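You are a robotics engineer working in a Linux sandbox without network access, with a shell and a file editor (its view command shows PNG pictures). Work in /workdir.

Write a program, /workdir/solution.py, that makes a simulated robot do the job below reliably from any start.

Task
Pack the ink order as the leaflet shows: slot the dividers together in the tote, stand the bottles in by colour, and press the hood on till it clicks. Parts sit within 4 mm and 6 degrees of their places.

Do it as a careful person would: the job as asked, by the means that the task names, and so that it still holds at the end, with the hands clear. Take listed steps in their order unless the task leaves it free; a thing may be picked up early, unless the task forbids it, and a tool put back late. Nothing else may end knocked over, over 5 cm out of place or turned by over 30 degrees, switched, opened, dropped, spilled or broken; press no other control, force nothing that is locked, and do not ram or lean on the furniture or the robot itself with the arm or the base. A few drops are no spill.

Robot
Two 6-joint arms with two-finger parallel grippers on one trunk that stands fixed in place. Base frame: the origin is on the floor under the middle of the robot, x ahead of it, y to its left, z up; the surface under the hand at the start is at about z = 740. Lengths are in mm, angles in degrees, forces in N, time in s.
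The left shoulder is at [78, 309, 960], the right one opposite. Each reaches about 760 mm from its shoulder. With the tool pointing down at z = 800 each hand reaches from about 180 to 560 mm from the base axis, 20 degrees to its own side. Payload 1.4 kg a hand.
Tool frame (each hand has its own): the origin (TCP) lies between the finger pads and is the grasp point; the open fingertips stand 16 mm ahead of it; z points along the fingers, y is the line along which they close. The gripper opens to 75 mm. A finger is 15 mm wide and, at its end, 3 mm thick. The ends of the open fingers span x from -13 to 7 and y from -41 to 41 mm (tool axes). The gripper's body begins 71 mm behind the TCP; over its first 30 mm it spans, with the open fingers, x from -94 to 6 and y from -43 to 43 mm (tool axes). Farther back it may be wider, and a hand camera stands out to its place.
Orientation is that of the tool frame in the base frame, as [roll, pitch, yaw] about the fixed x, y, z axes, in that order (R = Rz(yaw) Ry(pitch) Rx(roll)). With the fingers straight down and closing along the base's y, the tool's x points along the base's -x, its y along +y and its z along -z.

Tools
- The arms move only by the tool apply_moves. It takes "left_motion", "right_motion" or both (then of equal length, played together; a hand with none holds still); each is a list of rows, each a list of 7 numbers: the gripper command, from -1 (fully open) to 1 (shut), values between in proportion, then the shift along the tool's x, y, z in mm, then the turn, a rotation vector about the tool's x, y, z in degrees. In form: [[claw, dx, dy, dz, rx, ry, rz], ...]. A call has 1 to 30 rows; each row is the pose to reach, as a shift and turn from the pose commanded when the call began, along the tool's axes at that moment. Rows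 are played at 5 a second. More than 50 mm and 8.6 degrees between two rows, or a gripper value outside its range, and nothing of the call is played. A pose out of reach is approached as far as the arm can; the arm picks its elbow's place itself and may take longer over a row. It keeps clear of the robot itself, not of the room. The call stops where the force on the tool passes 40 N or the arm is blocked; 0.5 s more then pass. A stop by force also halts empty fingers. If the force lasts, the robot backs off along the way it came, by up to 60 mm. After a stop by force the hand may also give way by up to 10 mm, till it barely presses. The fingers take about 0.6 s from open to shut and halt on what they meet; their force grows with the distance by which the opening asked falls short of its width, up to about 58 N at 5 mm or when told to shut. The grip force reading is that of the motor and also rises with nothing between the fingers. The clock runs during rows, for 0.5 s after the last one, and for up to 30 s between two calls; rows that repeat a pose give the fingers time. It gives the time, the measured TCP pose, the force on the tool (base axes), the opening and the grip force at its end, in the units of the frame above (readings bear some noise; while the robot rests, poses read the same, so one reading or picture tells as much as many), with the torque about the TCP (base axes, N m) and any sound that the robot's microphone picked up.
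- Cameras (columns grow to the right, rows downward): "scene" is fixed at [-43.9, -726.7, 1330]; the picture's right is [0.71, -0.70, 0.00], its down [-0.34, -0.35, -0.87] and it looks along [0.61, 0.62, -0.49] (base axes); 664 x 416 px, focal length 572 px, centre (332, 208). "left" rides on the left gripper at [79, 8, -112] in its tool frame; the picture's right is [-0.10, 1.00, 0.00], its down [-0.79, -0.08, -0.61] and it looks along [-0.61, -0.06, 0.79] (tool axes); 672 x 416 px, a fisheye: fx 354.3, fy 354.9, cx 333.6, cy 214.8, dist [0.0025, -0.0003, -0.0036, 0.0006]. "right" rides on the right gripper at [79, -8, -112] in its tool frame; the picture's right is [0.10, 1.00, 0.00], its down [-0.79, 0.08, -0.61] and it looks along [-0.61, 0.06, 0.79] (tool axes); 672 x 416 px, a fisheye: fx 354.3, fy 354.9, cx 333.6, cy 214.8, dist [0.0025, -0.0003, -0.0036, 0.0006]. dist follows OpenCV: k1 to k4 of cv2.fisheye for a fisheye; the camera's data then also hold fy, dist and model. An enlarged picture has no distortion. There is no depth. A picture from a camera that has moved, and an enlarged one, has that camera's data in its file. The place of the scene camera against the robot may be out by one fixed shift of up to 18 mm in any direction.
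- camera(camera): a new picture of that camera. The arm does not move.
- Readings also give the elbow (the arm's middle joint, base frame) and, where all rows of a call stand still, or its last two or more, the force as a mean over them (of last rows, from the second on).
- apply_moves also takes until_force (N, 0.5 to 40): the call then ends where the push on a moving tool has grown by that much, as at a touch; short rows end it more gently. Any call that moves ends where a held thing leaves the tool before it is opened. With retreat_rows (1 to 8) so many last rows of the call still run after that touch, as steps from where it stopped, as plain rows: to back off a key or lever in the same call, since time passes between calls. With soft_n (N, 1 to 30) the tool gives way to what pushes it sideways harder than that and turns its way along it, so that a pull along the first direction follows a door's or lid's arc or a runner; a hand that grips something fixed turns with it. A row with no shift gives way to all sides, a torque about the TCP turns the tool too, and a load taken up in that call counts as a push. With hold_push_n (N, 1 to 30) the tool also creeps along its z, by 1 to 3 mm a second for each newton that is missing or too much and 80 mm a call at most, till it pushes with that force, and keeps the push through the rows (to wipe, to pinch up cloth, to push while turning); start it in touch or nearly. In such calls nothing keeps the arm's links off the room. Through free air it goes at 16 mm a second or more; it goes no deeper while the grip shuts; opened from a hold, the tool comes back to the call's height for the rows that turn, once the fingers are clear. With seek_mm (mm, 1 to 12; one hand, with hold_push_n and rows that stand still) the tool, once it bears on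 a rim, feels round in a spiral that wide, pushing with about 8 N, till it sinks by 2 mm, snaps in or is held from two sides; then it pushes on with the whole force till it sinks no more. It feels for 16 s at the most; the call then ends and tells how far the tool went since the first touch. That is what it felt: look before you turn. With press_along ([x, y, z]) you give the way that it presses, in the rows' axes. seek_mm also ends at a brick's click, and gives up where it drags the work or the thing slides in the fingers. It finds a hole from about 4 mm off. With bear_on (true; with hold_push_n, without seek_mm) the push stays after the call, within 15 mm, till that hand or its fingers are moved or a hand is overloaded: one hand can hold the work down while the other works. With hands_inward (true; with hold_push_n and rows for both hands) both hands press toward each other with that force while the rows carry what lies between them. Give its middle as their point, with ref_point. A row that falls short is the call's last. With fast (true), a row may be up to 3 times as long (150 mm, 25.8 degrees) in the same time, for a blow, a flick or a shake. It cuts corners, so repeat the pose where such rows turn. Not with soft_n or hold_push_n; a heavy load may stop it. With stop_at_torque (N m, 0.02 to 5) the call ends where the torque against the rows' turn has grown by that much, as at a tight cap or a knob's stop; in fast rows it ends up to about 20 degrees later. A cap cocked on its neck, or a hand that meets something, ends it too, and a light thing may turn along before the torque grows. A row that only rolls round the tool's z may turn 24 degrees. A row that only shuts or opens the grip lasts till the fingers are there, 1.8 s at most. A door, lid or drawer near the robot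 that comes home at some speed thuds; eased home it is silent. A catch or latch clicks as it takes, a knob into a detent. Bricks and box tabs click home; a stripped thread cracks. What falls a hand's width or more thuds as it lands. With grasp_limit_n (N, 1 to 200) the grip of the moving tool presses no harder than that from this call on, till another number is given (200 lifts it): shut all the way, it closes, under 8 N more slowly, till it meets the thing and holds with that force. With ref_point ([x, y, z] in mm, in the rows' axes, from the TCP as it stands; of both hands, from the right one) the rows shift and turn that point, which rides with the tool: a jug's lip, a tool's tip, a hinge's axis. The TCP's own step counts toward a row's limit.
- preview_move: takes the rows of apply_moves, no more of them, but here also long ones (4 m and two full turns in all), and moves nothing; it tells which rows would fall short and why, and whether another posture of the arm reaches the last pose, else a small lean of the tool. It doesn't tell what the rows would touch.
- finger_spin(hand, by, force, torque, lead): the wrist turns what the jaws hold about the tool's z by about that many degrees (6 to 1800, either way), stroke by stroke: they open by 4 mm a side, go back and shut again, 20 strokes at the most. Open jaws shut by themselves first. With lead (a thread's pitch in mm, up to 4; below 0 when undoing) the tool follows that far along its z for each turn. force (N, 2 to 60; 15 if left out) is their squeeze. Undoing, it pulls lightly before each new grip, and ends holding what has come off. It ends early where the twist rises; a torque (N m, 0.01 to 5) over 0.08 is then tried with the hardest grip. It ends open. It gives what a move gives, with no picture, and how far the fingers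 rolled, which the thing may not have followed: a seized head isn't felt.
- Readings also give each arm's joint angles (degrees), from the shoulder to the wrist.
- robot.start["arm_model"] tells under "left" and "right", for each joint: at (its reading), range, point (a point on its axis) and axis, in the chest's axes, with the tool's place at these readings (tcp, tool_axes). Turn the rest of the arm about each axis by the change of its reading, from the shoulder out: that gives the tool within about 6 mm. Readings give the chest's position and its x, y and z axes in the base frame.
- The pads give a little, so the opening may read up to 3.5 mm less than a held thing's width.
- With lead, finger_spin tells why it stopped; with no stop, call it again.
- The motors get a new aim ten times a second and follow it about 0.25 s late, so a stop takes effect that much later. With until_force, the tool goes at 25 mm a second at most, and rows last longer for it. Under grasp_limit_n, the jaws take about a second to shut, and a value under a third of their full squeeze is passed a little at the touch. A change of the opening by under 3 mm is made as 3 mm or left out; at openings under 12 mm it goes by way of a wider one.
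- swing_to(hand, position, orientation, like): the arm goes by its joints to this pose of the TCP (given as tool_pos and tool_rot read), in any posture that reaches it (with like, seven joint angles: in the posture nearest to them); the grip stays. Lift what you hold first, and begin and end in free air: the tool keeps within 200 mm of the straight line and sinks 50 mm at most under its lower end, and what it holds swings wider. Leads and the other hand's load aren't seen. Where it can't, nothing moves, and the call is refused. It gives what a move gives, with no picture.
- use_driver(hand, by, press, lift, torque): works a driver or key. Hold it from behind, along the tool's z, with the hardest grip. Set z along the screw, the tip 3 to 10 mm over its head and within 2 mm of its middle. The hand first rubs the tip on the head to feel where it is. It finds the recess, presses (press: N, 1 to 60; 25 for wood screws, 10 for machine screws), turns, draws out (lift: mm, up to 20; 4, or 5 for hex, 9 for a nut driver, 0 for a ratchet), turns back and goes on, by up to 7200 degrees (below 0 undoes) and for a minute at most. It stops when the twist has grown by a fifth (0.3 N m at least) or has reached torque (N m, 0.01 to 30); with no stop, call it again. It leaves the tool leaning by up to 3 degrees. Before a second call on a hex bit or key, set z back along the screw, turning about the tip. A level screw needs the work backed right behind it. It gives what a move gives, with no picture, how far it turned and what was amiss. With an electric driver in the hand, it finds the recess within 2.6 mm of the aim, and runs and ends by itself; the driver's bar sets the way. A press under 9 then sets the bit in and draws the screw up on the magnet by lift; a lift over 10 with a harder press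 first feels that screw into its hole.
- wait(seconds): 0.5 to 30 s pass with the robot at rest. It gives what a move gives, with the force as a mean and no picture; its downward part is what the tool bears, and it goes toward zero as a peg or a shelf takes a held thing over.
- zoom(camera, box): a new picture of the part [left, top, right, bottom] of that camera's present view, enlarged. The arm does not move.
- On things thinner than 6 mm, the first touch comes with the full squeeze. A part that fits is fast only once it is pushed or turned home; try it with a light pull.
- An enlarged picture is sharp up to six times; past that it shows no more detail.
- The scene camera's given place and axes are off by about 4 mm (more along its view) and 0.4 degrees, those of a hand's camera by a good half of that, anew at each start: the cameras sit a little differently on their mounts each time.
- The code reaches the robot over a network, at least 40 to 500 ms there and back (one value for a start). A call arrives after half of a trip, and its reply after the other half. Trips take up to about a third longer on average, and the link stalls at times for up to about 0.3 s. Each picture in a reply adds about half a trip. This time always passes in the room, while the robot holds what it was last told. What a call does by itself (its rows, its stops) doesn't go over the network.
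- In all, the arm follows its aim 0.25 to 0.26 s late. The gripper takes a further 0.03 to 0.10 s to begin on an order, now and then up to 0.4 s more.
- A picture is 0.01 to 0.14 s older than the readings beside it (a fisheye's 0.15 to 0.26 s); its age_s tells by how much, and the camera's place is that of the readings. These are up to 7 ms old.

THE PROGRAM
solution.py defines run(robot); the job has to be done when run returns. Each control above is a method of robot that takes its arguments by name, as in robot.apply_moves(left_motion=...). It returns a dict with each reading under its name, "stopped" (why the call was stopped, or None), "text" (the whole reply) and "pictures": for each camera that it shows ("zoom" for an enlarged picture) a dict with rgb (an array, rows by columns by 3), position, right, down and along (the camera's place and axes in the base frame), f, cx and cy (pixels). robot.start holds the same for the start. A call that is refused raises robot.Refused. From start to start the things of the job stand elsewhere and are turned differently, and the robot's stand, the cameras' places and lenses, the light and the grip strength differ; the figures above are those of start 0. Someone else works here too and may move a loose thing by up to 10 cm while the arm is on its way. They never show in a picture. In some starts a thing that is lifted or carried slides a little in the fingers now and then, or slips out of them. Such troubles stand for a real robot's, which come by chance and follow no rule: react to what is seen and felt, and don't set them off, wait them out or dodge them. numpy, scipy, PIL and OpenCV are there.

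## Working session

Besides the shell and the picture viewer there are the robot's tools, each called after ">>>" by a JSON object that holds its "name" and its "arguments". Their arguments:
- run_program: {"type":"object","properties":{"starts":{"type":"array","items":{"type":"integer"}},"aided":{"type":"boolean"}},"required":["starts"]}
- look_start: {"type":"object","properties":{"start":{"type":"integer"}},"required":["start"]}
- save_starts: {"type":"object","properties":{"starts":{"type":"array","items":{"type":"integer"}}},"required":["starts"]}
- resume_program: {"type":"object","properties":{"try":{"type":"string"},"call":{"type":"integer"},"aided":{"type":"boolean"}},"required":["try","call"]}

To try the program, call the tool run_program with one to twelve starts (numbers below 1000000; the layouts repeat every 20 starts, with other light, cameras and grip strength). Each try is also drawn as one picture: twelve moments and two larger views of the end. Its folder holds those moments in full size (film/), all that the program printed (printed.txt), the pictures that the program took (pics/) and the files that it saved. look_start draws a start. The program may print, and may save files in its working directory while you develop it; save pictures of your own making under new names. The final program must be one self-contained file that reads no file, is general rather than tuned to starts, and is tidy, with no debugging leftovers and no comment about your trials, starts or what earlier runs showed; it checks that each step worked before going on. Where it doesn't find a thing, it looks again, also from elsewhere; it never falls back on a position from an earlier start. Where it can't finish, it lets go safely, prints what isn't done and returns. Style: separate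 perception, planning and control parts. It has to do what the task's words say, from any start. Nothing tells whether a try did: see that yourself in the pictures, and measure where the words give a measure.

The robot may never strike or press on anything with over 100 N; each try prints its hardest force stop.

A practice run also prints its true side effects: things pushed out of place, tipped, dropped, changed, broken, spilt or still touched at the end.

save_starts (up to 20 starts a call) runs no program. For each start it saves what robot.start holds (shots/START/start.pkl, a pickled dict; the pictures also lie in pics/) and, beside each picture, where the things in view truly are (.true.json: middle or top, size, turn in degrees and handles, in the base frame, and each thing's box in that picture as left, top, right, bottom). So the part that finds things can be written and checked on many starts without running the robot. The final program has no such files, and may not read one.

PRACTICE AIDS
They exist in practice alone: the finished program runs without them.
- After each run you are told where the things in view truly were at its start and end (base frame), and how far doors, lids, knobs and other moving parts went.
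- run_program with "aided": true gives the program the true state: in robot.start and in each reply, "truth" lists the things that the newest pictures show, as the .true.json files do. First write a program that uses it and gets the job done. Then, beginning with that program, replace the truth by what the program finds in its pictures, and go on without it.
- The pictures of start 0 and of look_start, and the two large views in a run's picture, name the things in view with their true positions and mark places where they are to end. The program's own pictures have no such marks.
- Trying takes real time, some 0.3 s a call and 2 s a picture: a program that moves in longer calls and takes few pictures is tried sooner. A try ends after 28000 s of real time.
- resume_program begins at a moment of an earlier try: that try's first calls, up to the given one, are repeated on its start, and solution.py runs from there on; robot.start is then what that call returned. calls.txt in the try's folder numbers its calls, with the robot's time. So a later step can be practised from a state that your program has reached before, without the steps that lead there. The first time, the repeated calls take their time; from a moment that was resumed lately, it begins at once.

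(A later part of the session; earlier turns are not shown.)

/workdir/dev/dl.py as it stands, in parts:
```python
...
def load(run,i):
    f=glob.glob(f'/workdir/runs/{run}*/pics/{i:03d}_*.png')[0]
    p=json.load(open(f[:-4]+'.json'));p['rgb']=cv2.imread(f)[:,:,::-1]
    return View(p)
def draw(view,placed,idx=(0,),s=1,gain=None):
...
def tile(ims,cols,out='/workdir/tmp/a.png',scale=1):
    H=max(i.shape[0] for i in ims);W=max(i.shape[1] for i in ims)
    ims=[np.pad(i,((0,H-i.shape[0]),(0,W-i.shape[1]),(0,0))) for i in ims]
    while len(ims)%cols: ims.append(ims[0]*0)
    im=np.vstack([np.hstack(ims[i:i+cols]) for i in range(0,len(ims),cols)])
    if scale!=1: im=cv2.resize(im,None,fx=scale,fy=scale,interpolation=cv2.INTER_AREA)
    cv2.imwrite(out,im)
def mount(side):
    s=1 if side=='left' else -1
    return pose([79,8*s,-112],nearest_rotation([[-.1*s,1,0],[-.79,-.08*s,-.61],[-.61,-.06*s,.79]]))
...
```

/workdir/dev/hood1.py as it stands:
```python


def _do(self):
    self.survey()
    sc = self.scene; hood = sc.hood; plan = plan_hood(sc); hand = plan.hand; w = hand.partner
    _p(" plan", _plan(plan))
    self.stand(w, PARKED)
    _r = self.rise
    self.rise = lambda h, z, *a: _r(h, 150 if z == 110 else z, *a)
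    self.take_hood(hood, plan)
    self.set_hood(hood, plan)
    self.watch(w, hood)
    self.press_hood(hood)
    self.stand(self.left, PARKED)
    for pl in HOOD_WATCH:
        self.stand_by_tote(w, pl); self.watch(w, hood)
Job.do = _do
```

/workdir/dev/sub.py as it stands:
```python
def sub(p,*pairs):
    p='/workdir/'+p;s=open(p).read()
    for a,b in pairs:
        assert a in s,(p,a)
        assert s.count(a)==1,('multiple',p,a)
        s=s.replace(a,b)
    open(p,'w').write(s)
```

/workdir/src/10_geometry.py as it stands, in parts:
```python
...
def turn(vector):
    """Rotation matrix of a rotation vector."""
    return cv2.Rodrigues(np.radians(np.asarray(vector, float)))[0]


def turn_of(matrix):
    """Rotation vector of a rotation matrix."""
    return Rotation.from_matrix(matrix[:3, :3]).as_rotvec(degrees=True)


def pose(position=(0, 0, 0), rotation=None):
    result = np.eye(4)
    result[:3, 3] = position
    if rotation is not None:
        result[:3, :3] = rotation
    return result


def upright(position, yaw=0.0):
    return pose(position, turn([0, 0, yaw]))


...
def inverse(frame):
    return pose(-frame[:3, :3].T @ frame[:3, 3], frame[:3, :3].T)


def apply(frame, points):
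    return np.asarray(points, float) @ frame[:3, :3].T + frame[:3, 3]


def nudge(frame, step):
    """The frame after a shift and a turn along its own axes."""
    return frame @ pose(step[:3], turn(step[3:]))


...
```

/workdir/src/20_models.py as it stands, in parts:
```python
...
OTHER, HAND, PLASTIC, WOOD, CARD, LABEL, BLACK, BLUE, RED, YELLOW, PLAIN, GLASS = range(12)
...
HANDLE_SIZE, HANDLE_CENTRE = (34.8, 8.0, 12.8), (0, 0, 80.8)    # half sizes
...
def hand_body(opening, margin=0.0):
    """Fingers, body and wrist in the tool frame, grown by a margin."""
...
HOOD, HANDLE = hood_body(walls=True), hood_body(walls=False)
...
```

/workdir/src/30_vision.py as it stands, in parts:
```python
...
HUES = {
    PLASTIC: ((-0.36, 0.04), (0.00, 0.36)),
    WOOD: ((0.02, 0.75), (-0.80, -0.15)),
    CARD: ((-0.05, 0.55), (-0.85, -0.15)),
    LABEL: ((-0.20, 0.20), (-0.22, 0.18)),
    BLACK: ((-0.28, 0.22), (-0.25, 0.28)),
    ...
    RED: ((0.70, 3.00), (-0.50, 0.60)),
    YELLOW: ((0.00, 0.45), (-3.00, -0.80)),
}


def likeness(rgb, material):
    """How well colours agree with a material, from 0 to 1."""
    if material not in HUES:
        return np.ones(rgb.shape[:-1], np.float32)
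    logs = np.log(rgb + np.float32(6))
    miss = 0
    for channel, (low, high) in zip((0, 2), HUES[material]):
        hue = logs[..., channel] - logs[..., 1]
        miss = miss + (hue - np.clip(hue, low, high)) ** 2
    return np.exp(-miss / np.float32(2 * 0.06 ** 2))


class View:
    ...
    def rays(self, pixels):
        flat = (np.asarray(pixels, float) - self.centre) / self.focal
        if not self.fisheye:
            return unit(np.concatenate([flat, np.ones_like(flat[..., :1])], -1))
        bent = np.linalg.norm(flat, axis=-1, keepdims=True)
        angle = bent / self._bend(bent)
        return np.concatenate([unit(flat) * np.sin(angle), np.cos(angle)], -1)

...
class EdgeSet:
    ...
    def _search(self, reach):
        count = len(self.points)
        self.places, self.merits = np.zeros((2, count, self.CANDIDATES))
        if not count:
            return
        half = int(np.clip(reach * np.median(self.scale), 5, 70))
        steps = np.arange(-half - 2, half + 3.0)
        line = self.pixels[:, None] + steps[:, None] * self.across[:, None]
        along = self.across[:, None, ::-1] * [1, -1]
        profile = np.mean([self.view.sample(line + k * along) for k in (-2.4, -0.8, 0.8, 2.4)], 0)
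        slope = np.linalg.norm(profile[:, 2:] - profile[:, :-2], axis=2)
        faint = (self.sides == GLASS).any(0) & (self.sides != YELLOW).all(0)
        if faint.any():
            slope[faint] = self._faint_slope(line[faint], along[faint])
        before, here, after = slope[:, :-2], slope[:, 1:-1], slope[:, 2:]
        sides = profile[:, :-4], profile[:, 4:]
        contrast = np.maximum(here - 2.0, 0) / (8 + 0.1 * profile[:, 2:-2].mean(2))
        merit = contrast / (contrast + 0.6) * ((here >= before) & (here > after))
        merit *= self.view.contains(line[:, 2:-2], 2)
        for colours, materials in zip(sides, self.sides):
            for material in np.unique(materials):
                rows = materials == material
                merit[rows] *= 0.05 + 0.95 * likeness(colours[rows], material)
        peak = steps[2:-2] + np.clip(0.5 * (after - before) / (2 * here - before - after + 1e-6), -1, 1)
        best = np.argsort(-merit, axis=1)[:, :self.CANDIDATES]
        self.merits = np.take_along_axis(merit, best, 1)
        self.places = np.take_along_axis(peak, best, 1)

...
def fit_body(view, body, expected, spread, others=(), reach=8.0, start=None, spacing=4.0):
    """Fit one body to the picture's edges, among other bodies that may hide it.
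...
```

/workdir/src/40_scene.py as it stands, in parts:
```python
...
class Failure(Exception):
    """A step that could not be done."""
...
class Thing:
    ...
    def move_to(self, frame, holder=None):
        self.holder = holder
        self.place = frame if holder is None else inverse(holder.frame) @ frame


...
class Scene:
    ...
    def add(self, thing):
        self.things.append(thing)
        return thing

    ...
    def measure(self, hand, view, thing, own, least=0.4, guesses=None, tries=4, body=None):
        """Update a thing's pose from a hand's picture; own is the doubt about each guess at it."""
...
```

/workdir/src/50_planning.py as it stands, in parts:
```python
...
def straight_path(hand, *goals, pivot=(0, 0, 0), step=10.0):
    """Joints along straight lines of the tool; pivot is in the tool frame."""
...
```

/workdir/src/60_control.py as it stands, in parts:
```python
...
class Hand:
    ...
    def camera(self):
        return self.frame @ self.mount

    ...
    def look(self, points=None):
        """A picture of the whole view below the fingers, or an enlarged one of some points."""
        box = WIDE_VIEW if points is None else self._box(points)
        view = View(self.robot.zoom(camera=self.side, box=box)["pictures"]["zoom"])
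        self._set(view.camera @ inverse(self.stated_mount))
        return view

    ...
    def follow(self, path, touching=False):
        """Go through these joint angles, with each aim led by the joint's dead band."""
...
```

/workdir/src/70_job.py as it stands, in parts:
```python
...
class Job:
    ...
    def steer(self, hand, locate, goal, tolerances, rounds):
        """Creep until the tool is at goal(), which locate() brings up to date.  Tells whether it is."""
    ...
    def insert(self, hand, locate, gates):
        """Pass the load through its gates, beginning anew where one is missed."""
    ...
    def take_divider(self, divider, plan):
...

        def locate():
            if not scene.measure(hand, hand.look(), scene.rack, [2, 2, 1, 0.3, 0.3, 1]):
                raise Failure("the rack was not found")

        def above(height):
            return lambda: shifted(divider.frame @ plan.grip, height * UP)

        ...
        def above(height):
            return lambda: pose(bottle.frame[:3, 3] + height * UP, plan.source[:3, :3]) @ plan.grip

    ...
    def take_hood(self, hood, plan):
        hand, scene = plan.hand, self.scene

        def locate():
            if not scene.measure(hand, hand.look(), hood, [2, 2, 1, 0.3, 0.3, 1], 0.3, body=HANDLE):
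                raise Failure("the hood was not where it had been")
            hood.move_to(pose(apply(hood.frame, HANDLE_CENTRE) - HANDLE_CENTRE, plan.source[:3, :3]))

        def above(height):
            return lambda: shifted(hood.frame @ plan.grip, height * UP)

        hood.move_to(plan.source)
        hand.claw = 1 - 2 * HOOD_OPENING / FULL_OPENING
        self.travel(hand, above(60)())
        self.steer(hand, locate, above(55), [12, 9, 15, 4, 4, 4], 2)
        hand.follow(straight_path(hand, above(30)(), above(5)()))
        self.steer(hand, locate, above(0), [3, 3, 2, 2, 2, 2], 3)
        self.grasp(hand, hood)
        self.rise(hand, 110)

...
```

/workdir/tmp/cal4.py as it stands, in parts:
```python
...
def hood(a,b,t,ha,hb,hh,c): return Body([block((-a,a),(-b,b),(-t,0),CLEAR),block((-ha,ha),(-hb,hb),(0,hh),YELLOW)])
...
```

View /workdir/tmp/a.png

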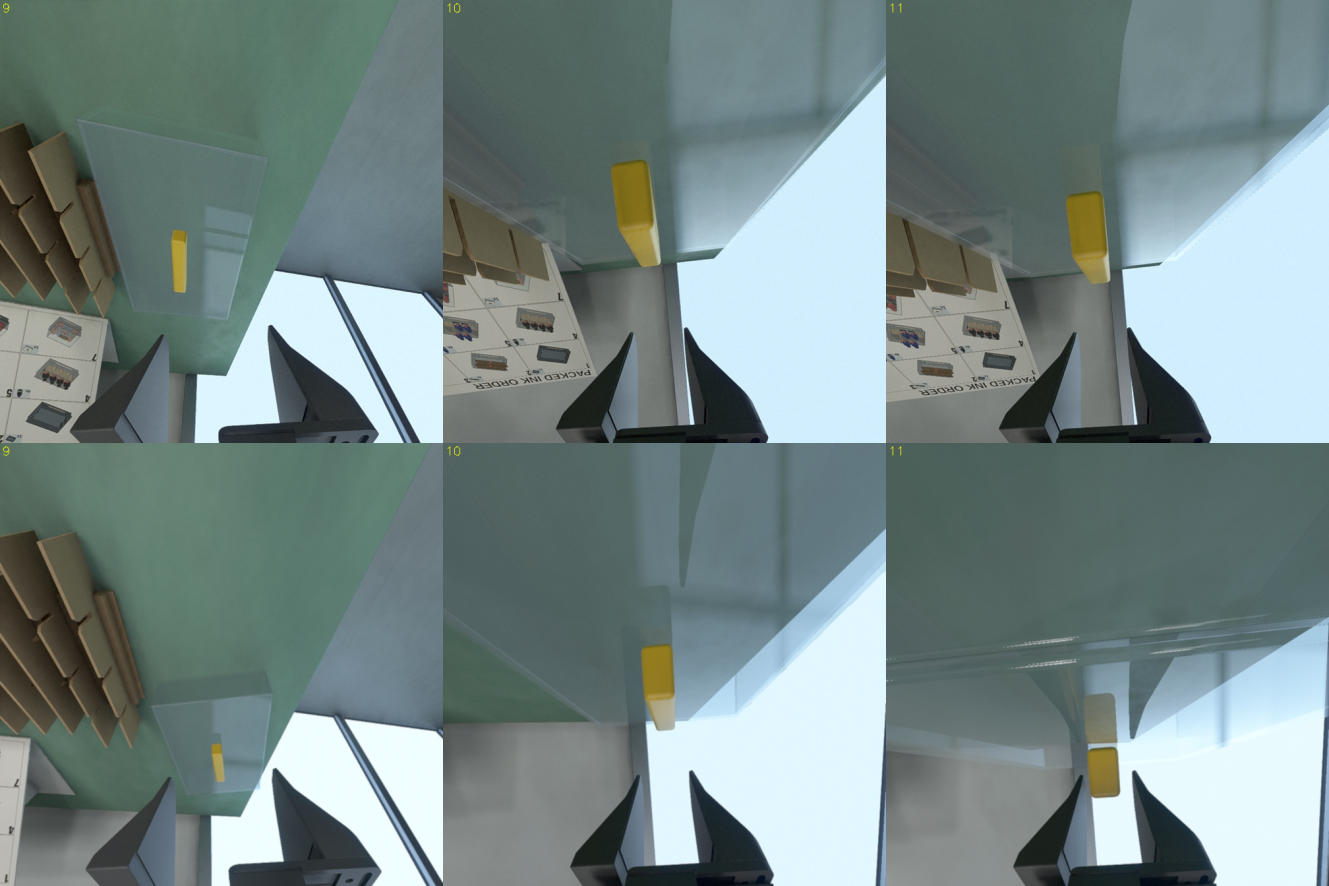

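```bash
cd /workdir && export OMP_NUM_THREADS=1; cat > tmp/h12.py <<'E'
import sys;sys.path.insert(0,'/workdir/dev')
from dl import *
import dl
cases=[('020_start9',28,(521,414)),('020_start9',30,(521,414)),('020_start9',32,(521,414)),('020_start9',35,(521,414))]
fs=sorted(glob.glob('/workdir/runs/020_start1/pics/*_zoom.json'));print([f[-13:-10] for f in fs])
cases+=[('020_start1',int(f[-13:-10]),(618,473)) for f in fs[-2:]]
ims=[]
for wide in (-0.8,-0.2):
  HUES[YELLOW]=((0,.45),(-3,wide))
  for run,i,xy in cases:
    v=load(run,i);side='left'
    tool=v.camera@inverse(mount(side))
    yaw=np.degrees(np.arctan2(tool[1,2],tool[0,2]))
    HUES[YELLOW]=((0,.45),(-3,-.8))
    n,_,st,mid=cv2.connectedComponentsWithStats((likeness(v.rgb,YELLOW)>.5).astype(np.uint8));b=1+st[1:,4].argmax()
    ray=v.camera[:3,:3]@v.rays(mid[b]);d=v.focal[0]*16/st[b,2]*1.15/v.rays(mid[b])[2]
    p=v.camera[:3,3]+ray*d
    G=upright(p+30*turn([0,0,yaw])[:,0]-HANDLE_CENTRE,yaw)
    v._likeness={}
    HUES[YELLOW]=((0,.45),(-3,wide))
    oth=[(hand_body(36,3),inverse(v.camera)@tool)]
    for B in (HANDLE,HOOD):
      out=[]
      for k in range(6):
        r=np.random.default_rng(k);g=nudge(G,np.r_[r.normal(size=3)*3,0,0,0])
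        E=inverse(v.camera)@G
        f=fit_body(v,B,E,[15,15,15,2,2,2] if B is HANDLE else [40,40,40,4,4,4],oth,start=inverse(v.camera)@g,spacing=2.0 if B is HANDLE else 4.0,reach=12)
        F=v.camera@f.frame;out.append(np.r_[apply(F,HANDLE_CENTRE),turn_of(F),f.support,f.points])
      out=np.array(out);print(wide,run,i,'hood  ' if B is HOOD else 'handle',np.median(out,0),out.std(0)[:3])
      if wide>-.5: ims.append(draw(v,[(B,f.frame),*oth])[150:550,136:536])
tile(ims,4,scale=.8)
E
python tmp/h12.py
```

```text
['003', '005', '008', '010', '013', '016', '018', '021', '023', '028', '030']
-0.8 020_start9 28 handle [513.63 419.66 794.8   -1.5    4.07   0.64   0.49 184.  ] [3.28 0.23 1.1 ]
-0.8 020_start9 28 hood   [517.56 418.84 793.79  -0.22   1.47  -0.49   0.39 205.5 ] [5.14 0.63 0.57]
-0.8 020_start9 30 handle [511.33 421.44 798.27  -0.91   1.8    1.82   0.33 122.  ] [1.   0.44 0.76]
-0.8 020_start9 30 hood   [518.75 419.27 792.55  -0.69   3.57  -0.16   0.46 164.  ] [0.93 0.51 0.5 ]
-0.8 020_start9 32 handle [530.85 423.15 798.38  -0.54  -0.01   1.79   0.3   34.  ] [5.93 0.42 3.25]
-0.8 020_start9 32 hood   [545.33 423.7  805.47  -0.33  -0.8    2.42   0.36 170.5 ] [12.8   1.92  2.63]
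-0.8 020_start9 35 handle [1503.68  450.9  1029.42   -0.      0.      2.48    0.      0.  ] [2.85 3.12 2.03]
-0.8 020_start9 35 hood   [1503.68  450.9  1029.42   -0.      0.      2.48    0.      0.  ] [2.85 3.12 2.03]
-0.8 020_start1 28 handle [623.51 467.18 827.14   0.43  -0.4   12.55   0.33 143.5 ] [0.28 0.15 0.51]
-0.8 020_start1 28 hood   [628.45 467.92 825.07   1.08  -1.94  13.19   0.5  171.5 ] [6.09 0.77 1.54]
-0.8 020_start1 30 handle [628.3  469.56 826.19   0.18  -0.29  13.05   0.73  39.  ] [0.05 0.01 0.  ]
-0.8 020_start1 30 hood   [659.72 473.63 827.2    1.48  -2.14  14.27   0.34 231.5 ] [9.32 1.14 0.52]
-0.2 020_start9 28 handle [511.08 420.65 796.41  -0.29   4.91   1.59   0.76 184.  ] [0.51 0.08 0.29]
-0.2 020_start9 28 hood   [516.47 419.41 794.06  -0.79   1.15   0.54   0.45 206.  ] [5.23 0.46 0.2 ]
-0.2 020_start9 30 handle [512.15 421.21 796.26  -0.05   4.98   1.86   0.73 184.  ] [0.04 0.   0.02]
-0.2 020_start9 30 hood   [518.67 419.73 792.76  -0.84   3.58   0.99   0.49 165.5 ] [0.89 0.39 0.48]
-0.2 020_start9 32 handle [520.8  424.2  798.72  -1.36  -0.22   1.85   0.75  32.  ] [5.05 0.64 0.86]
-0.2 020_start9 32 hood   [540.83 422.58 805.29  -0.25  -0.81   2.42   0.41 182.5 ] [10.    0.94  1.77]
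-0.2 020_start9 35 handle [1503.68  450.9  1029.42   -0.      0.      2.48    0.      0.  ] [2.85 3.12 2.03]
-0.2 020_start9 35 hood   [1503.68  450.9  1029.42   -0.      0.      2.48    0.      0.  ] [2.85 3.12 2.03]
-0.2 020_start1 28 handle [625.41 466.73 824.33   0.43   3.4   11.15   0.57 184.  ] [0.13 0.03 0.05]
-0.2 020_start1 28 hood   [627.41 467.82 825.6    1.26  -1.69  13.1    0.62 171.  ] [4.01 0.15 1.78]
-0.2 020_start1 30 handle [628.28 469.55 826.2    0.18  -0.29  13.05   0.78  39.  ] [3.87 0.41 0.48]
-0.2 020_start1 30 hood   [649.94 473.74 827.58   0.04  -1.54  17.72   0.37 211.  ] [8.67 1.15 0.65]
```

```bash
cd /workdir && export OMP_NUM_THREADS=1; cat tmp/h10.py; python tmp/h10.py | tail -20
```

```text
from h9 import *
def v0(v,G,sp,o): return fit_body(v,HOOD,G,sp,o)
def v1(v,G,sp,o): return fit_body(v,HANDLE,G,sp,o,spacing=2)
def v2(v,G,sp,o):
    h=fit_body(v,HANDLE,G,sp,o,spacing=2);return fit_body(v,HOOD,h.frame,h.doubt,o,4.5)
def v3(v,G,sp,o):
    h=fit_body(v,HANDLE,G,sp,o,spacing=2);return fit_body(v,HOOD,h.frame,h.doubt,o,8)
def v4(v,G,sp,o):
    h=fit_body(v,HANDLE,G,sp,o,spacing=2);rng=np.random.default_rng(0)
    return max((fit_body(v,HOOD,h.frame,h.doubt,o,3,start=nudge(h.frame,.7*rng.multivariate_normal(np.zeros(6),h.doubt)*(k>0))) for k in range(8)),key=lambda f:f.support)
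for fn in (v0,v1,v2,v3,v4):
  rng=np.random.default_rng(0);A=[]
  for idx,T in (((4,5,6),T2),((34,35,36,37,38),T34)):
    for i in idx:
        F=inverse(C[i])@T;E=[]
        for k in range(8):
            G=nudge(F,rng.normal(size=6)*[2.5,2.5,2.5,1,1,1]);f=fn(S[i][2],G,[4,4,4,1.5,1.5,1.5],oth(i));E.append(offset(F,f.frame))
        A.append(E)
  A=np.array(A);print(fn.__name__,'rms',np.sqrt((A**2).mean((0,1))),'sd',np.sqrt(A.var(1).mean(0)),'max',np.abs(A).max((0,1)).round(1),'byview',np.sqrt((A[...,:3]**2).sum(2).mean(1)).round(1))
v0 rms [1.43 1.22 0.87 0.59 0.69 0.62] sd [1.22 0.92 0.66 0.5  0.58 0.42] max [4.  5.1 2.6 2.1 3.5 2.4] byview [1.9 1.4 2.7 1.2 2.4 2.4 2.5 1.6]
v1 rms [2.21 3.29 1.7  1.07 0.53 1.06] sd [1.41 1.44 1.59 0.96 0.33 0.9 ] max [ 5.6 11.5  8.   3.3  1.4  5.1] byview [2.9 3.2 2.1 2.2 9.5 4.9 2.1 1.4]
v2 rms [1.88 3.02 1.75 0.7  0.52 0.85] sd [0.92 1.13 1.67 0.63 0.37 0.74] max [ 4.7 10.6  8.6  2.4  1.9  5.5] byview [1.5 2.4 2.5 1.4 8.8 4.9 2.4 1. ]
v3 rms [1.78 2.75 1.69 0.49 0.53 0.58] sd [0.69 0.97 1.62 0.47 0.42 0.43] max [ 4.7 10.5  8.7  1.8  2.3  2.7] byview [1.2 1.9 2.2 1.2 7.9 5.3 2.3 0.9]
v4 rms [2.08 3.26 1.8  0.8  0.5  0.67] sd [1.11 0.97 1.73 0.72 0.32 0.6 ] max [ 5.1 10.6  8.9  2.8  1.7  2.9] byview [1.7 2.3 2.4 1.5 9.6 5.4 2.4 1. ]
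```

```bash
cd /workdir && export OMP_NUM_THREADS=1; cat > tmp/e1.py <<'E'
import sys;sys.path.insert(0,'/workdir/dev')
from sub import sub
sub('src/30_vision.py',
('''    YELLOW: ((0.00, 0.45), (-3.00, -0.80)),
}
''','''    YELLOW: ((0.00, 0.45), (-3.00, -0.80)),
}
RIM_HUES = {**HUES, YELLOW: ((0.00, 0.45), (-3.00, -0.20))}     # gloss pales a face that is seen edge-on
'''),
('def likeness(rgb, material):','def likeness(rgb, material, hues=HUES):'),
('    if material not in HUES:\n        return np.ones','    if material not in hues:\n        return np.ones'),
('zip((0, 2), HUES[material])','zip((0, 2), hues[material])'),
('likeness(colours[rows], material)','likeness(colours[rows], material, RIM_HUES)'))
sub('src/70_job.py',
('''        def locate():
            if not scene.measure(hand, hand.look(), hood, [2, 2, 1, 0.3, 0.3, 1], 0.3, body=HANDLE):
                raise Failure("the hood was not where it had been")
            hood.move_to(pose(apply(hood.frame, HANDLE_CENTRE) - HANDLE_CENTRE, plan.source[:3, :3]))
''','''        near_end = np.add(HANDLE_CENTRE, [-HANDLE_SIZE[0], 0, 0])

        def locate():
            if not scene.measure(hand, hand.look(), hood, [3, 3, 1, 0.3, 0.3, 1], 0.4, body=HANDLE):
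                raise Failure("the hood was not where it had been")
            hood.move_to(pose(apply(hood.frame, near_end), plan.source[:3, :3]) @ pose(-near_end))
'''),
('''        self.steer(hand, locate, above(55), [12, 9, 15, 4, 4, 4], 2)
        hand.follow(straight_path(hand, above(30)(), above(5)()))
        self.steer(hand, locate, above(0), [3, 3, 2, 2, 2, 2], 3)
''','''        self.steer(hand, locate, above(52), [8, 5, 8, 3, 3, 3], 2)
        hand.follow(straight_path(hand, above(30)(), above(2)()))
        self.steer(hand, lambda: None, above(0), [2, 3, 3, 2, 2, 2], 3)
'''))
E
python tmp/e1.py && python tmp/h10.py | tail -5 && ./mk.sh dev/trace.py dev/hood1.py
```

```text
v0 rms [1.68 1.62 1.13 0.74 0.64 0.58] sd [1.47 1.4  0.85 0.65 0.54 0.41] max [6.6 5.1 3.3 2.2 2.3 1.8] byview [1.8 1.4 3.  2.1 3.9 3.1 2.6 1.9]
v1 rms [1.58 1.59 1.81 0.92 0.61 0.78] sd [1.24 1.47 1.6  0.84 0.48 0.64] max [4.1 6.4 8.3 2.5 2.7 2.2] byview [2.5 3.7 2.1 2.1 2.9 5.1 1.2 1.4]
v2 rms [1.47 1.43 1.88 0.59 0.56 0.62] sd [0.99 1.21 1.73 0.56 0.45 0.54] max [3.4 5.5 9.3 2.1 2.6 3.1] byview [1.3 3.  2.5 1.5 2.7 5.4 2.2 1. ]
v3 rms [1.54 1.38 1.78 0.52 0.57 0.63] sd [0.81 1.11 1.67 0.43 0.46 0.5 ] max [2.9 6.1 9.2 1.9 2.5 3.5] byview [1.3 2.7 2.2 1.4 2.6 5.6 2.3 0.9]
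v4 rms [1.59 1.54 1.83 0.67 0.6  0.61] sd [1.07 1.3  1.69 0.62 0.47 0.55] max [3.5 5.9 8.9 2.1 2.5 3.5] byview [1.5 3.6 2.7 1.5 2.5 5.3 2.3 1. ]
1978 solution.py
```

>>> {"name": "run_program", "arguments": {"starts": [1,9,4]}}

```text
start 1: the program ran to its end; ended at 145 s after 64 calls; force stops 0; side effects: none; picture: runs/021_start1/film.png
truly, at the start (base frame, mm): short divider middle [526.0, 156.0, 782.0], turned 7.0 degrees; short divider middle [522.0, 194.0, 782.0], turned 7.0 degrees; short divider middle [517.0, 232.0, 782.0], turned 7.0 degrees; long divider middle [512.0, 269.0, 782.0], turned 7.0 degrees; long divider middle [507.0, 307.0, 782.0], turned 7.0 degrees; red ink bottle middle [511.0, -264.0, 791.0], turned -87.0 degrees; blue ink bottle middle [328.0, -131.0, 791.0], turned -31.0 degrees; blue ink bottle middle [435.0, -421.0, 791.0], turned -42.0 degrees; red ink bottle middle [613.0, -183.0, 791.0], turned -4.0 degrees; black ink bottle middle [421.0, -195.0, 791.0], turned -31.0 degrees; black ink bottle middle [515.0, -343.0, 791.0], turned 25.0 degrees; black ink bottle middle [380.0, -303.0, 791.0], turned 77.0 degrees; black ink bottle middle [594.0, -266.0, 791.0], turned 82.0 degrees; red ink bottle middle [512.0, -438.0, 791.0], turned 112.0 degrees; blue ink bottle middle [666.0, -398.0, 791.0], turned 96.0 degrees; blue ink bottle middle [521.0, -197.0, 791.0], turned 145.0 degrees
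truly, at the end (base frame, mm): short divider middle [526.0, 156.0, 782.0], turned 7.0 degrees; short divider middle [522.0, 194.0, 782.0], turned 7.0 degrees; short divider middle [517.0, 232.0, 782.0], turned 7.0 degrees; long divider middle [512.0, 269.0, 782.0], turned 7.0 degrees; long divider middle [507.0, 307.0, 782.0], turned 7.0 degrees; red ink bottle middle [511.0, -264.0, 791.0], turned -87.0 degrees; blue ink bottle middle [328.0, -131.0, 791.0], turned -31.0 degrees; blue ink bottle middle [435.0, -421.0, 791.0], turned -42.0 degrees; red ink bottle middle [613.0, -183.0, 791.0], turned -4.0 degrees; black ink bottle middle [421.0, -195.0, 791.0], turned -31.0 degrees; black ink bottle middle [515.0, -343.0, 791.0], turned 25.0 degrees; black ink bottle middle [380.0, -303.0, 791.0], turned 77.0 degrees; black ink bottle middle [594.0, -266.0, 791.0], turned 82.0 degrees; red ink bottle middle [512.0, -438.0, 791.0], turned 112.0 degrees; blue ink bottle middle [666.0, -398.0, 791.0], turned 96.0 degrees; blue ink bottle middle [521.0, -197.0, 791.0], turned 145.0 degrees
calls 65 t 144.8 cpu 24

start 9: the program ran to its end; ended at 95 s after 39 calls; force stops 0; side effects: ink hood is still touched; picture: runs/021_start9/film.png
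truly, at the start (base frame, mm): short divider middle [529.0, 154.0, 782.0], turned 1.0 degrees; short divider middle [528.0, 192.0, 782.0], turned 1.0 degrees; short divider middle [528.0, 230.0, 782.0], turned 1.0 degrees; long divider middle [528.0, 268.0, 782.0], turned 1.0 degrees; long divider middle [527.0, 306.0, 782.0], turned 1.0 degrees; red ink bottle middle [504.0, -264.0, 791.0], turned -88.0 degrees; blue ink bottle middle [352.0, -117.0, 791.0], turned -68.0 degrees; blue ink bottle middle [384.0, -433.0, 791.0], turned -39.0 degrees; red ink bottle middle [596.0, -185.0, 791.0], turned -18.0 degrees; black ink bottle middle [366.0, -276.0, 791.0], turned 12.0 degrees; black ink bottle middle [514.0, -342.0, 791.0], turned 24.0 degrees; black ink bottle middle [420.0, -349.0, 791.0], turned 42.0 degrees; black ink bottle middle [646.0, -262.0, 791.0], turned 91.0 degrees; red ink bottle middle [467.0, -457.0, 791.0], turned 75.0 degrees; blue ink bottle middle [581.0, -434.0, 791.0], turned 103.0 degrees; blue ink bottle middle [519.0, -178.0, 791.0], turned 137.0 degrees
truly, at the end (base frame, mm): short divider middle [529.0, 154.0, 782.0], turned 1.0 degrees; short divider middle [528.0, 192.0, 782.0], turned 1.0 degrees; short divider middle [528.0, 230.0, 782.0], turned 1.0 degrees; long divider middle [528.0, 268.0, 782.0], turned 1.0 degrees; long divider middle [527.0, 306.0, 782.0], turned 1.0 degrees; red ink bottle middle [504.0, -264.0, 791.0], turned -88.0 degrees; blue ink bottle middle [352.0, -117.0, 791.0], turned -68.0 degrees; blue ink bottle middle [384.0, -433.0, 791.0], turned -39.0 degrees; red ink bottle middle [596.0, -185.0, 791.0], turned -18.0 degrees; black ink bottle middle [366.0, -276.0, 791.0], turned 12.0 degrees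; black ink bottle middle [514.0, -342.0, 791.0], turned 24.0 degrees; black ink bottle middle [420.0, -349.0, 791.0], turned 42.0 degrees; black ink bottle middle [646.0, -262.0, 791.0], turned 91.0 degrees; red ink bottle middle [467.0, -457.0, 791.0], turned 75.0 degrees; blue ink bottle middle [581.0, -434.0, 791.0], turned 103.0 degrees; blue ink bottle middle [519.0, -178.0, 791.0], turned 137.0 degrees
Not finished: the hood could not be seen at the tote
calls 40 t 94.4 cpu 13

start 4: the program ran to its end; ended at 152 s after 59 calls; force stops 0; side effects: none; picture: runs/021_start4/film.png
truly, at the start (base frame, mm): short divider middle [524.0, 104.0, 782.0], turned -2.0 degrees; short divider middle [525.0, 142.0, 782.0], turned -2.0 degrees; short divider middle [527.0, 180.0, 782.0], turned -2.0 degrees; long divider middle [528.0, 218.0, 782.0], turned -2.0 degrees; long divider middle [530.0, 256.0, 782.0], turned -2.0 degrees; red ink bottle middle [526.0, -315.0, 791.0], turned -89.0 degrees; blue ink bottle middle [352.0, -162.0, 791.0], turned -89.0 degrees; blue ink bottle middle [387.0, -488.0, 791.0], turned -44.0 degrees; red ink bottle middle [594.0, -235.0, 791.0], turned -21.0 degrees; black ink bottle middle [404.0, -278.0, 791.0], turned -5.0 degrees; black ink bottle middle [519.0, -389.0, 791.0], turned 23.0 degrees; black ink bottle middle [358.0, -362.0, 791.0], turned 37.0 degrees; black ink bottle middle [594.0, -310.0, 791.0], turned 74.0 degrees; red ink bottle middle [476.0, -472.0, 791.0], turned 111.0 degrees; blue ink bottle middle [715.0, -448.0, 791.0], turned 151.0 degrees; blue ink bottle middle [501.0, -232.0, 791.0], turned 138.0 degrees
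truly, at the end (base frame, mm): short divider middle [524.0, 104.0, 782.0], turned -2.0 degrees; short divider middle [525.0, 142.0, 782.0], turned -2.0 degrees; short divider middle [527.0, 180.0, 782.0], turned -2.0 degrees; long divider middle [528.0, 218.0, 782.0], turned -2.0 degrees; long divider middle [530.0, 256.0, 782.0], turned -2.0 degrees; red ink bottle middle [526.0, -315.0, 791.0], turned -89.0 degrees; blue ink bottle middle [352.0, -162.0, 791.0], turned -89.0 degrees; blue ink bottle middle [387.0, -488.0, 791.0], turned -44.0 degrees; red ink bottle middle [594.0, -235.0, 791.0], turned -21.0 degrees; black ink bottle middle [404.0, -278.0, 791.0], turned -5.0 degrees; black ink bottle middle [519.0, -389.0, 791.0], turned 23.0 degrees; black ink bottle middle [358.0, -362.0, 791.0], turned 37.0 degrees; black ink bottle middle [594.0, -310.0, 791.0], turned 74.0 degrees; red ink bottle middle [476.0, -472.0, 791.0], turned 111.0 degrees; blue ink bottle middle [715.0, -448.0, 791.0], turned 151.0 degrees; blue ink bottle middle [501.0, -232.0, 791.0], turned 138.0 degrees
calls 60 t 151.5 cpu 20
```

```bash
cd /workdir && sed -n '/take_hood hood call/,$p' runs/021_start1/log.txt | cut -c1-200 | sed 's/dq\[[^]]*\] lag\[[^]]*\]//' ; sed -n '/take_hood hood call/,$p' runs/021_start4/log.txt | grep -v "look\|fit tote" | cut -c1-200 | sed 's/dq\[[^]]*\] lag\[[^]]*\]//'
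```

```text
== take_hood hood call 20 t 48
    play left c21 t53 n24  b85 z143.8 F[1 0 1] w36.0 
    look left pic10 f301
      fit handle s0.76 n53 d[-1.0 -0.9 1.6 0.2 0.1 -0.1] 0.0s
  steer True left[5.8 0.7 3.3 -0.4 -0.3 -0.1]
    play left c23 t55 n7  b88 z87.4 F[1 -1 1] w36.0 
  steer True left[1.2 -1.5 1.3 0.2 -0.2 0.0]
    play left c24 t57 n2  b88 z87.3 F[-1 -0 0] w15.6 
    play left c25 t60 n16  b77 z216.7 F[-2 -1 -3] w15.6 
== take_hood done: hood in tote frame [70.8 477.8 129.6 -0.2 2.6 13.6] base [606.4 470.7 869.6]
== set_hood hood call 25 t 60
    play left c27 t68 n33  b48 z222.8 F[-2 1 -3] w15.6 
    play right c28 t73 n18  b106 z251.0 F[1 -1 1] w75.0 
    look right pic11 f633
      fit tote s0.69 n1366 d[-0.5 -1.2 0.7 -0.1 -0.1 -0.2] 0.1s
      fit hood s0.62 n311 d[-4.1 3.0 -4.3 -0.3 1.5 0.4] 0.0s
  hood [-3.9 -3.5 83.7 5.5 7.4 0.9] in hand [80.9 1.8 42.7 -0.3 -118.5 -0.4]
    play right c30 t77 n14  b82 z247.8 F[-1 1 -0] w75.0 
    look right pic12 f679
      fit tote s0.69 n1081 d[8.3 -0.4 5.8 0.9 -0.9 -0.7] 0.4s
      fit hood s0.57 n319 d[-1.9 -1.7 -2.0 -1.5 -0.1 0.1] 0.0s
  hood [-6.0 -4.6 82.0 4.1 7.3 1.2] in hand [83.6 0.1 42.0 -1.3 -118.6 -1.9]
    play left c32 t79 n7  b61 z187.8 F[-1 -0 -2] w15.6 
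    look right pic13 f755
      fit tote s0.61 n1105 d[0.2 0.3 -0.2 0.0 -0.1 -0.0] 0.1s
      fit hood s0.56 n330 d[-1.1 -0.0 0.1 0.1 0.3 0.2] 0.0s
  hood [2.1 -6.7 47.0 6.8 5.3 0.3] in hand [84.0 0.1 41.0 -1.5 -118.3 -1.7]
  gate[103 -78 0] land[-4.9 -4.7 15.8 -1.5 1.3 0.1]
    play left c34 t81 n4  b62 z169.8 F[-1 1 -2] w15.6 
   step want[-0.00 1.60 -0.00 -1.76 -0.69 -0.27] got[-0.08 1.91 0.59 -1.50 -0.47 -0.22]
    look right pic14 f786
      fit tote s0.57 n1106 d[0.1 0.2 -0.2 0.0 -0.0 -0.0] 0.1s
      fit hood s0.59 n325 d[-1.0 0.4 -0.7 0.5 0.6 0.3] 0.1s
  hood [1.5 -7.0 28.3 6.4 6.0 0.3] in hand [85.1 0.5 40.4 -1.5 -117.6 -1.0]
  gate[103 -78 0] land[-3.2 0.1 -3.8 0.1 1.1 0.2]
  enter True
    play left c36 t87 n22  b57 z141.4 F[-2 1 -1] w15.6 
    look right pic15 f876
      fit tote s0.45 n1123 d[0.9 -0.5 -0.4 0.0 0.0 0.0] 1.2s
      fit hood s0.60 n303 d[3.4 -2.0 1.9 -0.2 -0.2 -0.4] 0.1s
  hood [-1.1 -0.4 -0.0 -0.5 0.6 0.5] in hand [81.8 -1.4 42.5 -1.3 -117.8 -1.4]
  feel True [-1.7 -1.3 -12.4 -0.5 0.6 0.5]
    play left c38 t90 n2  b56 z146.1 F[-2 1 -0] w35.6 
    play left c39 t92 n6  b50 z196.9 F[-0 -1 -1] w35.6 
== set_hood done: hood in tote frame [-0.4 1.1 49.2 0.0 0.9 -89.5] base [540.8 -7.5 789.2]
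    look right pic16 f873
      fit tote s0.43 n1128 d[0.1 0.6 -1.0 0.1 0.2 0.1] 1.4s
      fit hood s0.58 n382 d[-0.2 -0.6 0.4 -0.6 0.2 0.2] 0.1s
  hood [-1.3 -1.0 0.4 -1.2 0.8 0.6] in hand [-1.0 1.3 49.6 -0.3 1.5 -89.4]
== press hood 38 call 40 t 92
    play left c42 t101 n33  b80 z253.3 F[-0 -0 -1] w35.6 
    play right c43 t105 n17  b41 z181.9 F[-2 -1 -0] w0.0 
    look right pic17 f301
      fit tote s0.30 n866 d[-3.0 -0.4 1.4 -0.9 0.4 0.2] 1.9s
    play right c45 t109 n4  b40 z165.7 F[-2 -2 -0] w0.0 
   step want[-0.00 2.01 -0.00 -0.00 -0.00 0.20] got[-0.07 2.13 -0.65 0.45 -0.12 0.28]
    look right pic18 f301
      fit tote s0.34 n882 d[-3.1 -0.3 0.4 -0.4 0.7 0.4] 1.6s
    play right c47 t112 n2  b39 z165.5 F[-0 -1 -1] w0.0 
   step want[-0.00 -0.00 -0.00 0.49 -0.00 -0.00] got[-0.05 -0.18 0.30 0.45 -0.08 -0.09]
    look right pic19 f301
      fit tote s0.24 n875 d[-1.9 -0.1 0.1 -0.2 0.9 0.1] 1.7s
    play right c49 t115 n2  b39 z166.5 F[-1 -1 -1] w0.0 
   step want[-0.00 -0.00 -0.00 -0.00 -0.00 -0.23] got[-0.01 -0.24 0.40 -0.25 -0.01 -0.16]
    look right pic20 f301
      fit tote s0.22 n840 d[-1.1 0.1 -0.2 0.1 0.4 0.1] 1.5s
    play right c51 t118 n2  b39 z166.8 F[2 1 -0] w0.0 
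   step want[-0.00 -0.00 -0.00 0.23 -0.00 -0.46] got[-0.08 -0.20 0.33 0.01 -0.05 -0.24]
    look right pic21 f301
      fit tote s0.27 n887 d[-2.5 -0.3 0.8 -0.4 1.3 0.2] 1.7s
  steer False left[0.9 -0.2 4.1 0.1 -2.5 0.2]
    play right c53 t122 n6  b47 z160.9 F[1 1 3] w0.0 
    play right c54 t124 n10  b47 z159.2 F[-2 -0 5] w0.0 
  push 6 tip[1.0 -0.8 145.2] F[-1.5 -0.3 4.9] dq[-0.0 -0.3 1.1 -1.0 0.2 0.2] 
    play right c55 t126 n5  b47 z158.2 F[-1 -0 10] w0.0 
  push 10 tip[0.5 -0.6 144.2] F[-0.9 -0.4 9.9] dq[0.0 -0.1 0.4 -0.2 0.2 0.1] 
    play right c56 t128 n6  b47 z156.9 F[-2 -2 15] w0.0 
  push 14 tip[-0.5 -1.3 142.8] F[-2.0 -1.8 14.8] dq[0.0 -0.1 0.3 0.1 0.3 0.1] 
    play right c57 t129 n5  b47 z155.4 F[-3 -1 20] w0.0 
  push 18 tip[-0.2 -2.6 141.3] F[-3.3 -1.2 20.0] dq[-0.1 0.1 -0.2 0.7 0.2 0.1] 
    play right c58 t131 n5  b47 z152.1 F[-2 -1 25] w0.0  heard: snap
  push 22 tip[-2.7 -4.5 137.9] F[-2.1 -0.7 25.3] dq[-0.1 -0.0 0.3 0.9 0.3 0.1] 
    play right c59 t132 n6  b48 z158.6 F[0 0 4] w0.0 stopped in row 6 (right hand): the arm was blocked (hand on something ou
  push 26 tip[2.1 -1.2 144.6] F[0.0 0.3 4.1] dq[-0.1 -0.7 -0.1 0.3 0.2 0.2] 
    play right c60 t134 n4  b47 z159.1 F[-1 -1 1] w0.0 
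  push 0 tip[2.2 -1.4 145.1] F[-1.3 -0.7 1.4] dq[-0.0 -0.0 -0.1 0.1 -0.0 -0.0] ['stopped', 'text', 't', 'stops so far', 'pictures']
    play right c61 t136 n6  b39 z189.5 F[-2 -2 -1] w0.0 
== press done: hood in tote frame [-1.0 1.3 49.6 -0.3 1.5 -89.4] base [540.2 -7.3 789.6]
    play right c62 t140 n20  b105 z247.6 F[1 0 1] w0.0 
    look right pic22 f827
      fit tote s0.51 n1343 d[-3.9 -1.3 -3.8 -0.4 0.6 0.2] 0.5s
      fit hood s0.64 n425 d[3.6 -2.1 1.3 1.0 -0.8 -0.5] 0.1s
  hood [2.3 -3.1 1.7 -0.1 0.0 0.1] in hand [-3.1 -2.3 50.9 -0.1 0.1 -89.9]
    play right c64 t145 n14  b81 z242.9 F[-1 1 0] w0.0 
    look right pic23 f902
      fit tote s0.43 n1153 d[3.6 1.5 1.9 0.3 -0.4 -0.1] 1.3s
      fit hood s0.57 n387 d[-1.7 0.4 -1.5 -1.5 0.4 0.2] 0.1s
  hood [0.6 -2.7 0.2 -1.7 0.5 0.2] in hand [-2.7 -0.6 49.4 -1.0 1.7 -89.7]
== take_hood hood call 20 t 54
    play left c21 t59 n24  b98 z141.8 F[-0 1 1] w36.0 
      fit handle s0.63 n94 d[3.1 -0.1 1.0 1.0 -0.7 -1.8] 0.0s
  steer True left[1.3 1.3 4.8 -0.3 -0.6 0.3]
    play left c23 t62 n7  b100 z87.9 F[1 1 2] w36.0 
  steer True left[0.7 0.1 1.1 -0.1 -0.3 0.3]
    play left c24 t63 n2  b100 z88.3 F[-1 0 1] w15.6 
    play left c25 t68 n17  b89 z220.0 F[-1 -0 -3] w15.6 
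== take_hood done: hood in tote frame [33.8 467.4 133.2 -1.5 3.9 -5.6] base [575.2 418.0 873.2]
== set_hood hood call 25 t 68
    play left c26 t75 n30  b45 z224.3 F[-2 1 -2] w15.6 
    play right c27 t79 n18  b109 z252.1 F[0 0 1] w75.0 
      fit hood s0.59 n330 d[-0.4 -3.1 -6.3 -0.9 -0.3 -1.0] 0.1s
  hood [-0.3 -10.3 82.4 5.1 5.6 -0.4] in hand [82.8 -3.4 43.0 0.1 -118.0 -1.7]
    play right c29 t84 n15  b74 z247.7 F[-2 1 -0] w75.0 
      fit hood s0.50 n338 d[-4.6 -2.0 -2.6 -1.9 -0.0 -0.1] 0.1s
  hood [-5.1 -11.8 80.0 3.2 5.6 -0.5] in hand [87.1 -5.4 40.1 -0.9 -118.0 -3.7]
    play left c31 t87 n7  b56 z191.6 F[-0 0 -1] w15.6 
      fit hood s0.56 n342 d[2.9 -0.2 1.1 0.8 0.2 0.2] 0.1s
  hood [6.7 -8.6 48.6 6.9 4.9 0.0] in hand [84.9 -5.6 42.1 -0.6 -117.8 -2.8]
  gate[103 -78 0] land[-0.9 -7.1 17.8 -1.4 1.1 -0.2]
    play left c33 t89 n4  b56 z171.8 F[-3 0 -1] w15.6 
   step want[-0.41 1.61 -0.00 -1.42 -0.53 -0.49] got[-0.81 1.94 0.41 -0.77 -0.22 -0.29]
      fit hood s0.61 n348 d[0.5 -0.5 -0.5 0.0 0.4 0.4] 0.1s
  hood [-0.5 -6.6 28.0 5.7 6.0 0.9] in hand [85.1 -6.1 42.8 -1.0 -117.4 -2.5]
  gate[103 -78 0] land[-4.3 1.1 -3.0 -0.7 1.2 0.8]
  enter True
    play left c35 t95 n22  b52 z142.8 F[-2 1 -1] w15.6 
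      fit hood s0.60 n313 d[1.9 -1.0 3.2 -0.3 0.8 -0.3] 0.1s
  hood [-1.8 -0.6 1.4 -0.8 1.3 0.1] in hand [81.4 -7.0 42.9 -0.8 -116.6 -3.0]
  feel True [-1.8 -0.6 -10.0 -0.8 1.3 0.1]
    play left c37 t98 n2  b51 z150.7 F[-0 0 0] w35.6 
    play left c38 t100 n6  b45 z200.9 F[-0 -1 -0] w35.6 
== set_hood done: hood in tote frame [-0.6 1.8 50.6 0.4 1.7 -89.9] base [542.4 -49.8 790.6]
      fit hood s0.55 n392 d[0.2 -0.7 0.1 -0.4 0.0 -0.6] 0.1s
  hood [-1.6 -1.3 1.5 -1.2 1.4 -0.5] in hand [-1.3 1.6 50.7 0.1 2.0 -90.5]
== press hood 38 call 39 t 100
    play left c41 t111 n33  b81 z253.8 F[2 0 1] w35.6 
    play right c42 t115 n19  b39 z183.6 F[-2 -2 -1] w0.0 
    play right c44 t119 n4  b40 z164.7 F[-4 -2 -2] w0.0 
   step want[-0.00 2.09 -0.00 -0.00 -0.00 -0.00] got[-0.19 1.83 0.57 -0.20 -0.04 -0.06]
    play right c46 t123 n2  b40 z163.9 F[3 1 1] w0.0 
   step want[-0.00 -0.00 -0.00 -0.58 -0.00 0.23] got[0.05 -0.02 0.14 -0.89 0.04 0.25]
  steer True left[0.8 0.3 -1.3 0.4 -1.2 -0.3]
    play right c48 t127 n5  b45 z158.6 F[1 -0 2] w0.0 
    play right c49 t129 n8  b45 z156.8 F[-2 -1 7] w0.0 
  push 6 tip[-0.5 -1.5 141.8] F[-2.1 -0.8 6.8] dq[0.0 -0.1 0.4 -0.1 0.2 -0.2] 
    play right c50 t131 n5  b45 z156.3 F[-0 0 13] w0.0 
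  push 10 tip[-0.9 -1.5 141.3] F[-0.3 0.5 13.2] dq[0.1 -0.1 0.2 0.3 0.1 -0.2] 
    play right c51 t132 n5  b46 z154.8 F[-1 -0 17] w0.0 
  push 14 tip[-1.8 -1.8 139.9] F[-0.7 -0.2 17.1] dq[0.1 -0.2 0.5 0.1 0.2 -0.2] 
    play right c52 t134 n5  b46 z153.7 F[-2 -1 22] w0.0 
  push 18 tip[-3.0 -3.0 138.7] F[-2.0 -0.9 21.5] dq[0.1 -0.2 0.3 0.7 0.3 -0.2] 
    play right c53 t136 n5  b46 z150.7 F[-1 -0 24] w0.0 
  push 22 tip[-4.9 -3.7 135.6] F[-1.0 -0.1 24.3] dq[0.2 -0.1 0.5 1.0 0.5 -0.3] 
    play right c54 t138 n5  b46 z156.2 F[1 1 5] w0.0 stopped in row 5 (right hand): the arm was blocked (hand on something o
  push 26 tip[0.2 -1.0 141.3] F[0.9 0.9 5.2] dq[0.1 -0.6 -0.3 0.6 0.4 -0.1] 
    play right c55 t140 n4  b46 z156.5 F[-1 0 3] w0.0 
  push 0 tip[0.2 -1.1 141.6] F[-0.6 0.0 3.4] dq[-0.0 -0.0 -0.0 0.0 -0.0 -0.1] ['stopped', 'text', 't', 'stops so far', 'pictures']
    play right c56 t142 n6  b38 z184.6 F[-2 -1 -1] w0.0 
== press done: hood in tote frame [-1.3 1.6 50.7 0.1 2.0 -90.5] base [541.7 -50.0 790.7]
    play right c57 t147 n22  b109 z246.9 F[1 0 0] w0.0 
      fit hood s0.62 n425 d[3.7 -1.5 0.3 1.0 -1.5 0.1] 0.1s
  hood [2.1 -2.8 1.7 -0.2 -0.1 -0.4] in hand [-2.8 -2.1 50.9 -0.2 0.0 -90.4]
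    play right c59 t152 n15  b74 z242.8 F[-2 1 -1] w0.0 
      fit hood s0.59 n384 d[-1.8 1.4 -0.6 -0.2 1.1 0.0] 0.1s
  hood [0.3 -1.4 1.2 -0.4 1.0 -0.4] in hand [-1.4 -0.3 50.4 0.5 1.1 -90.4]
```

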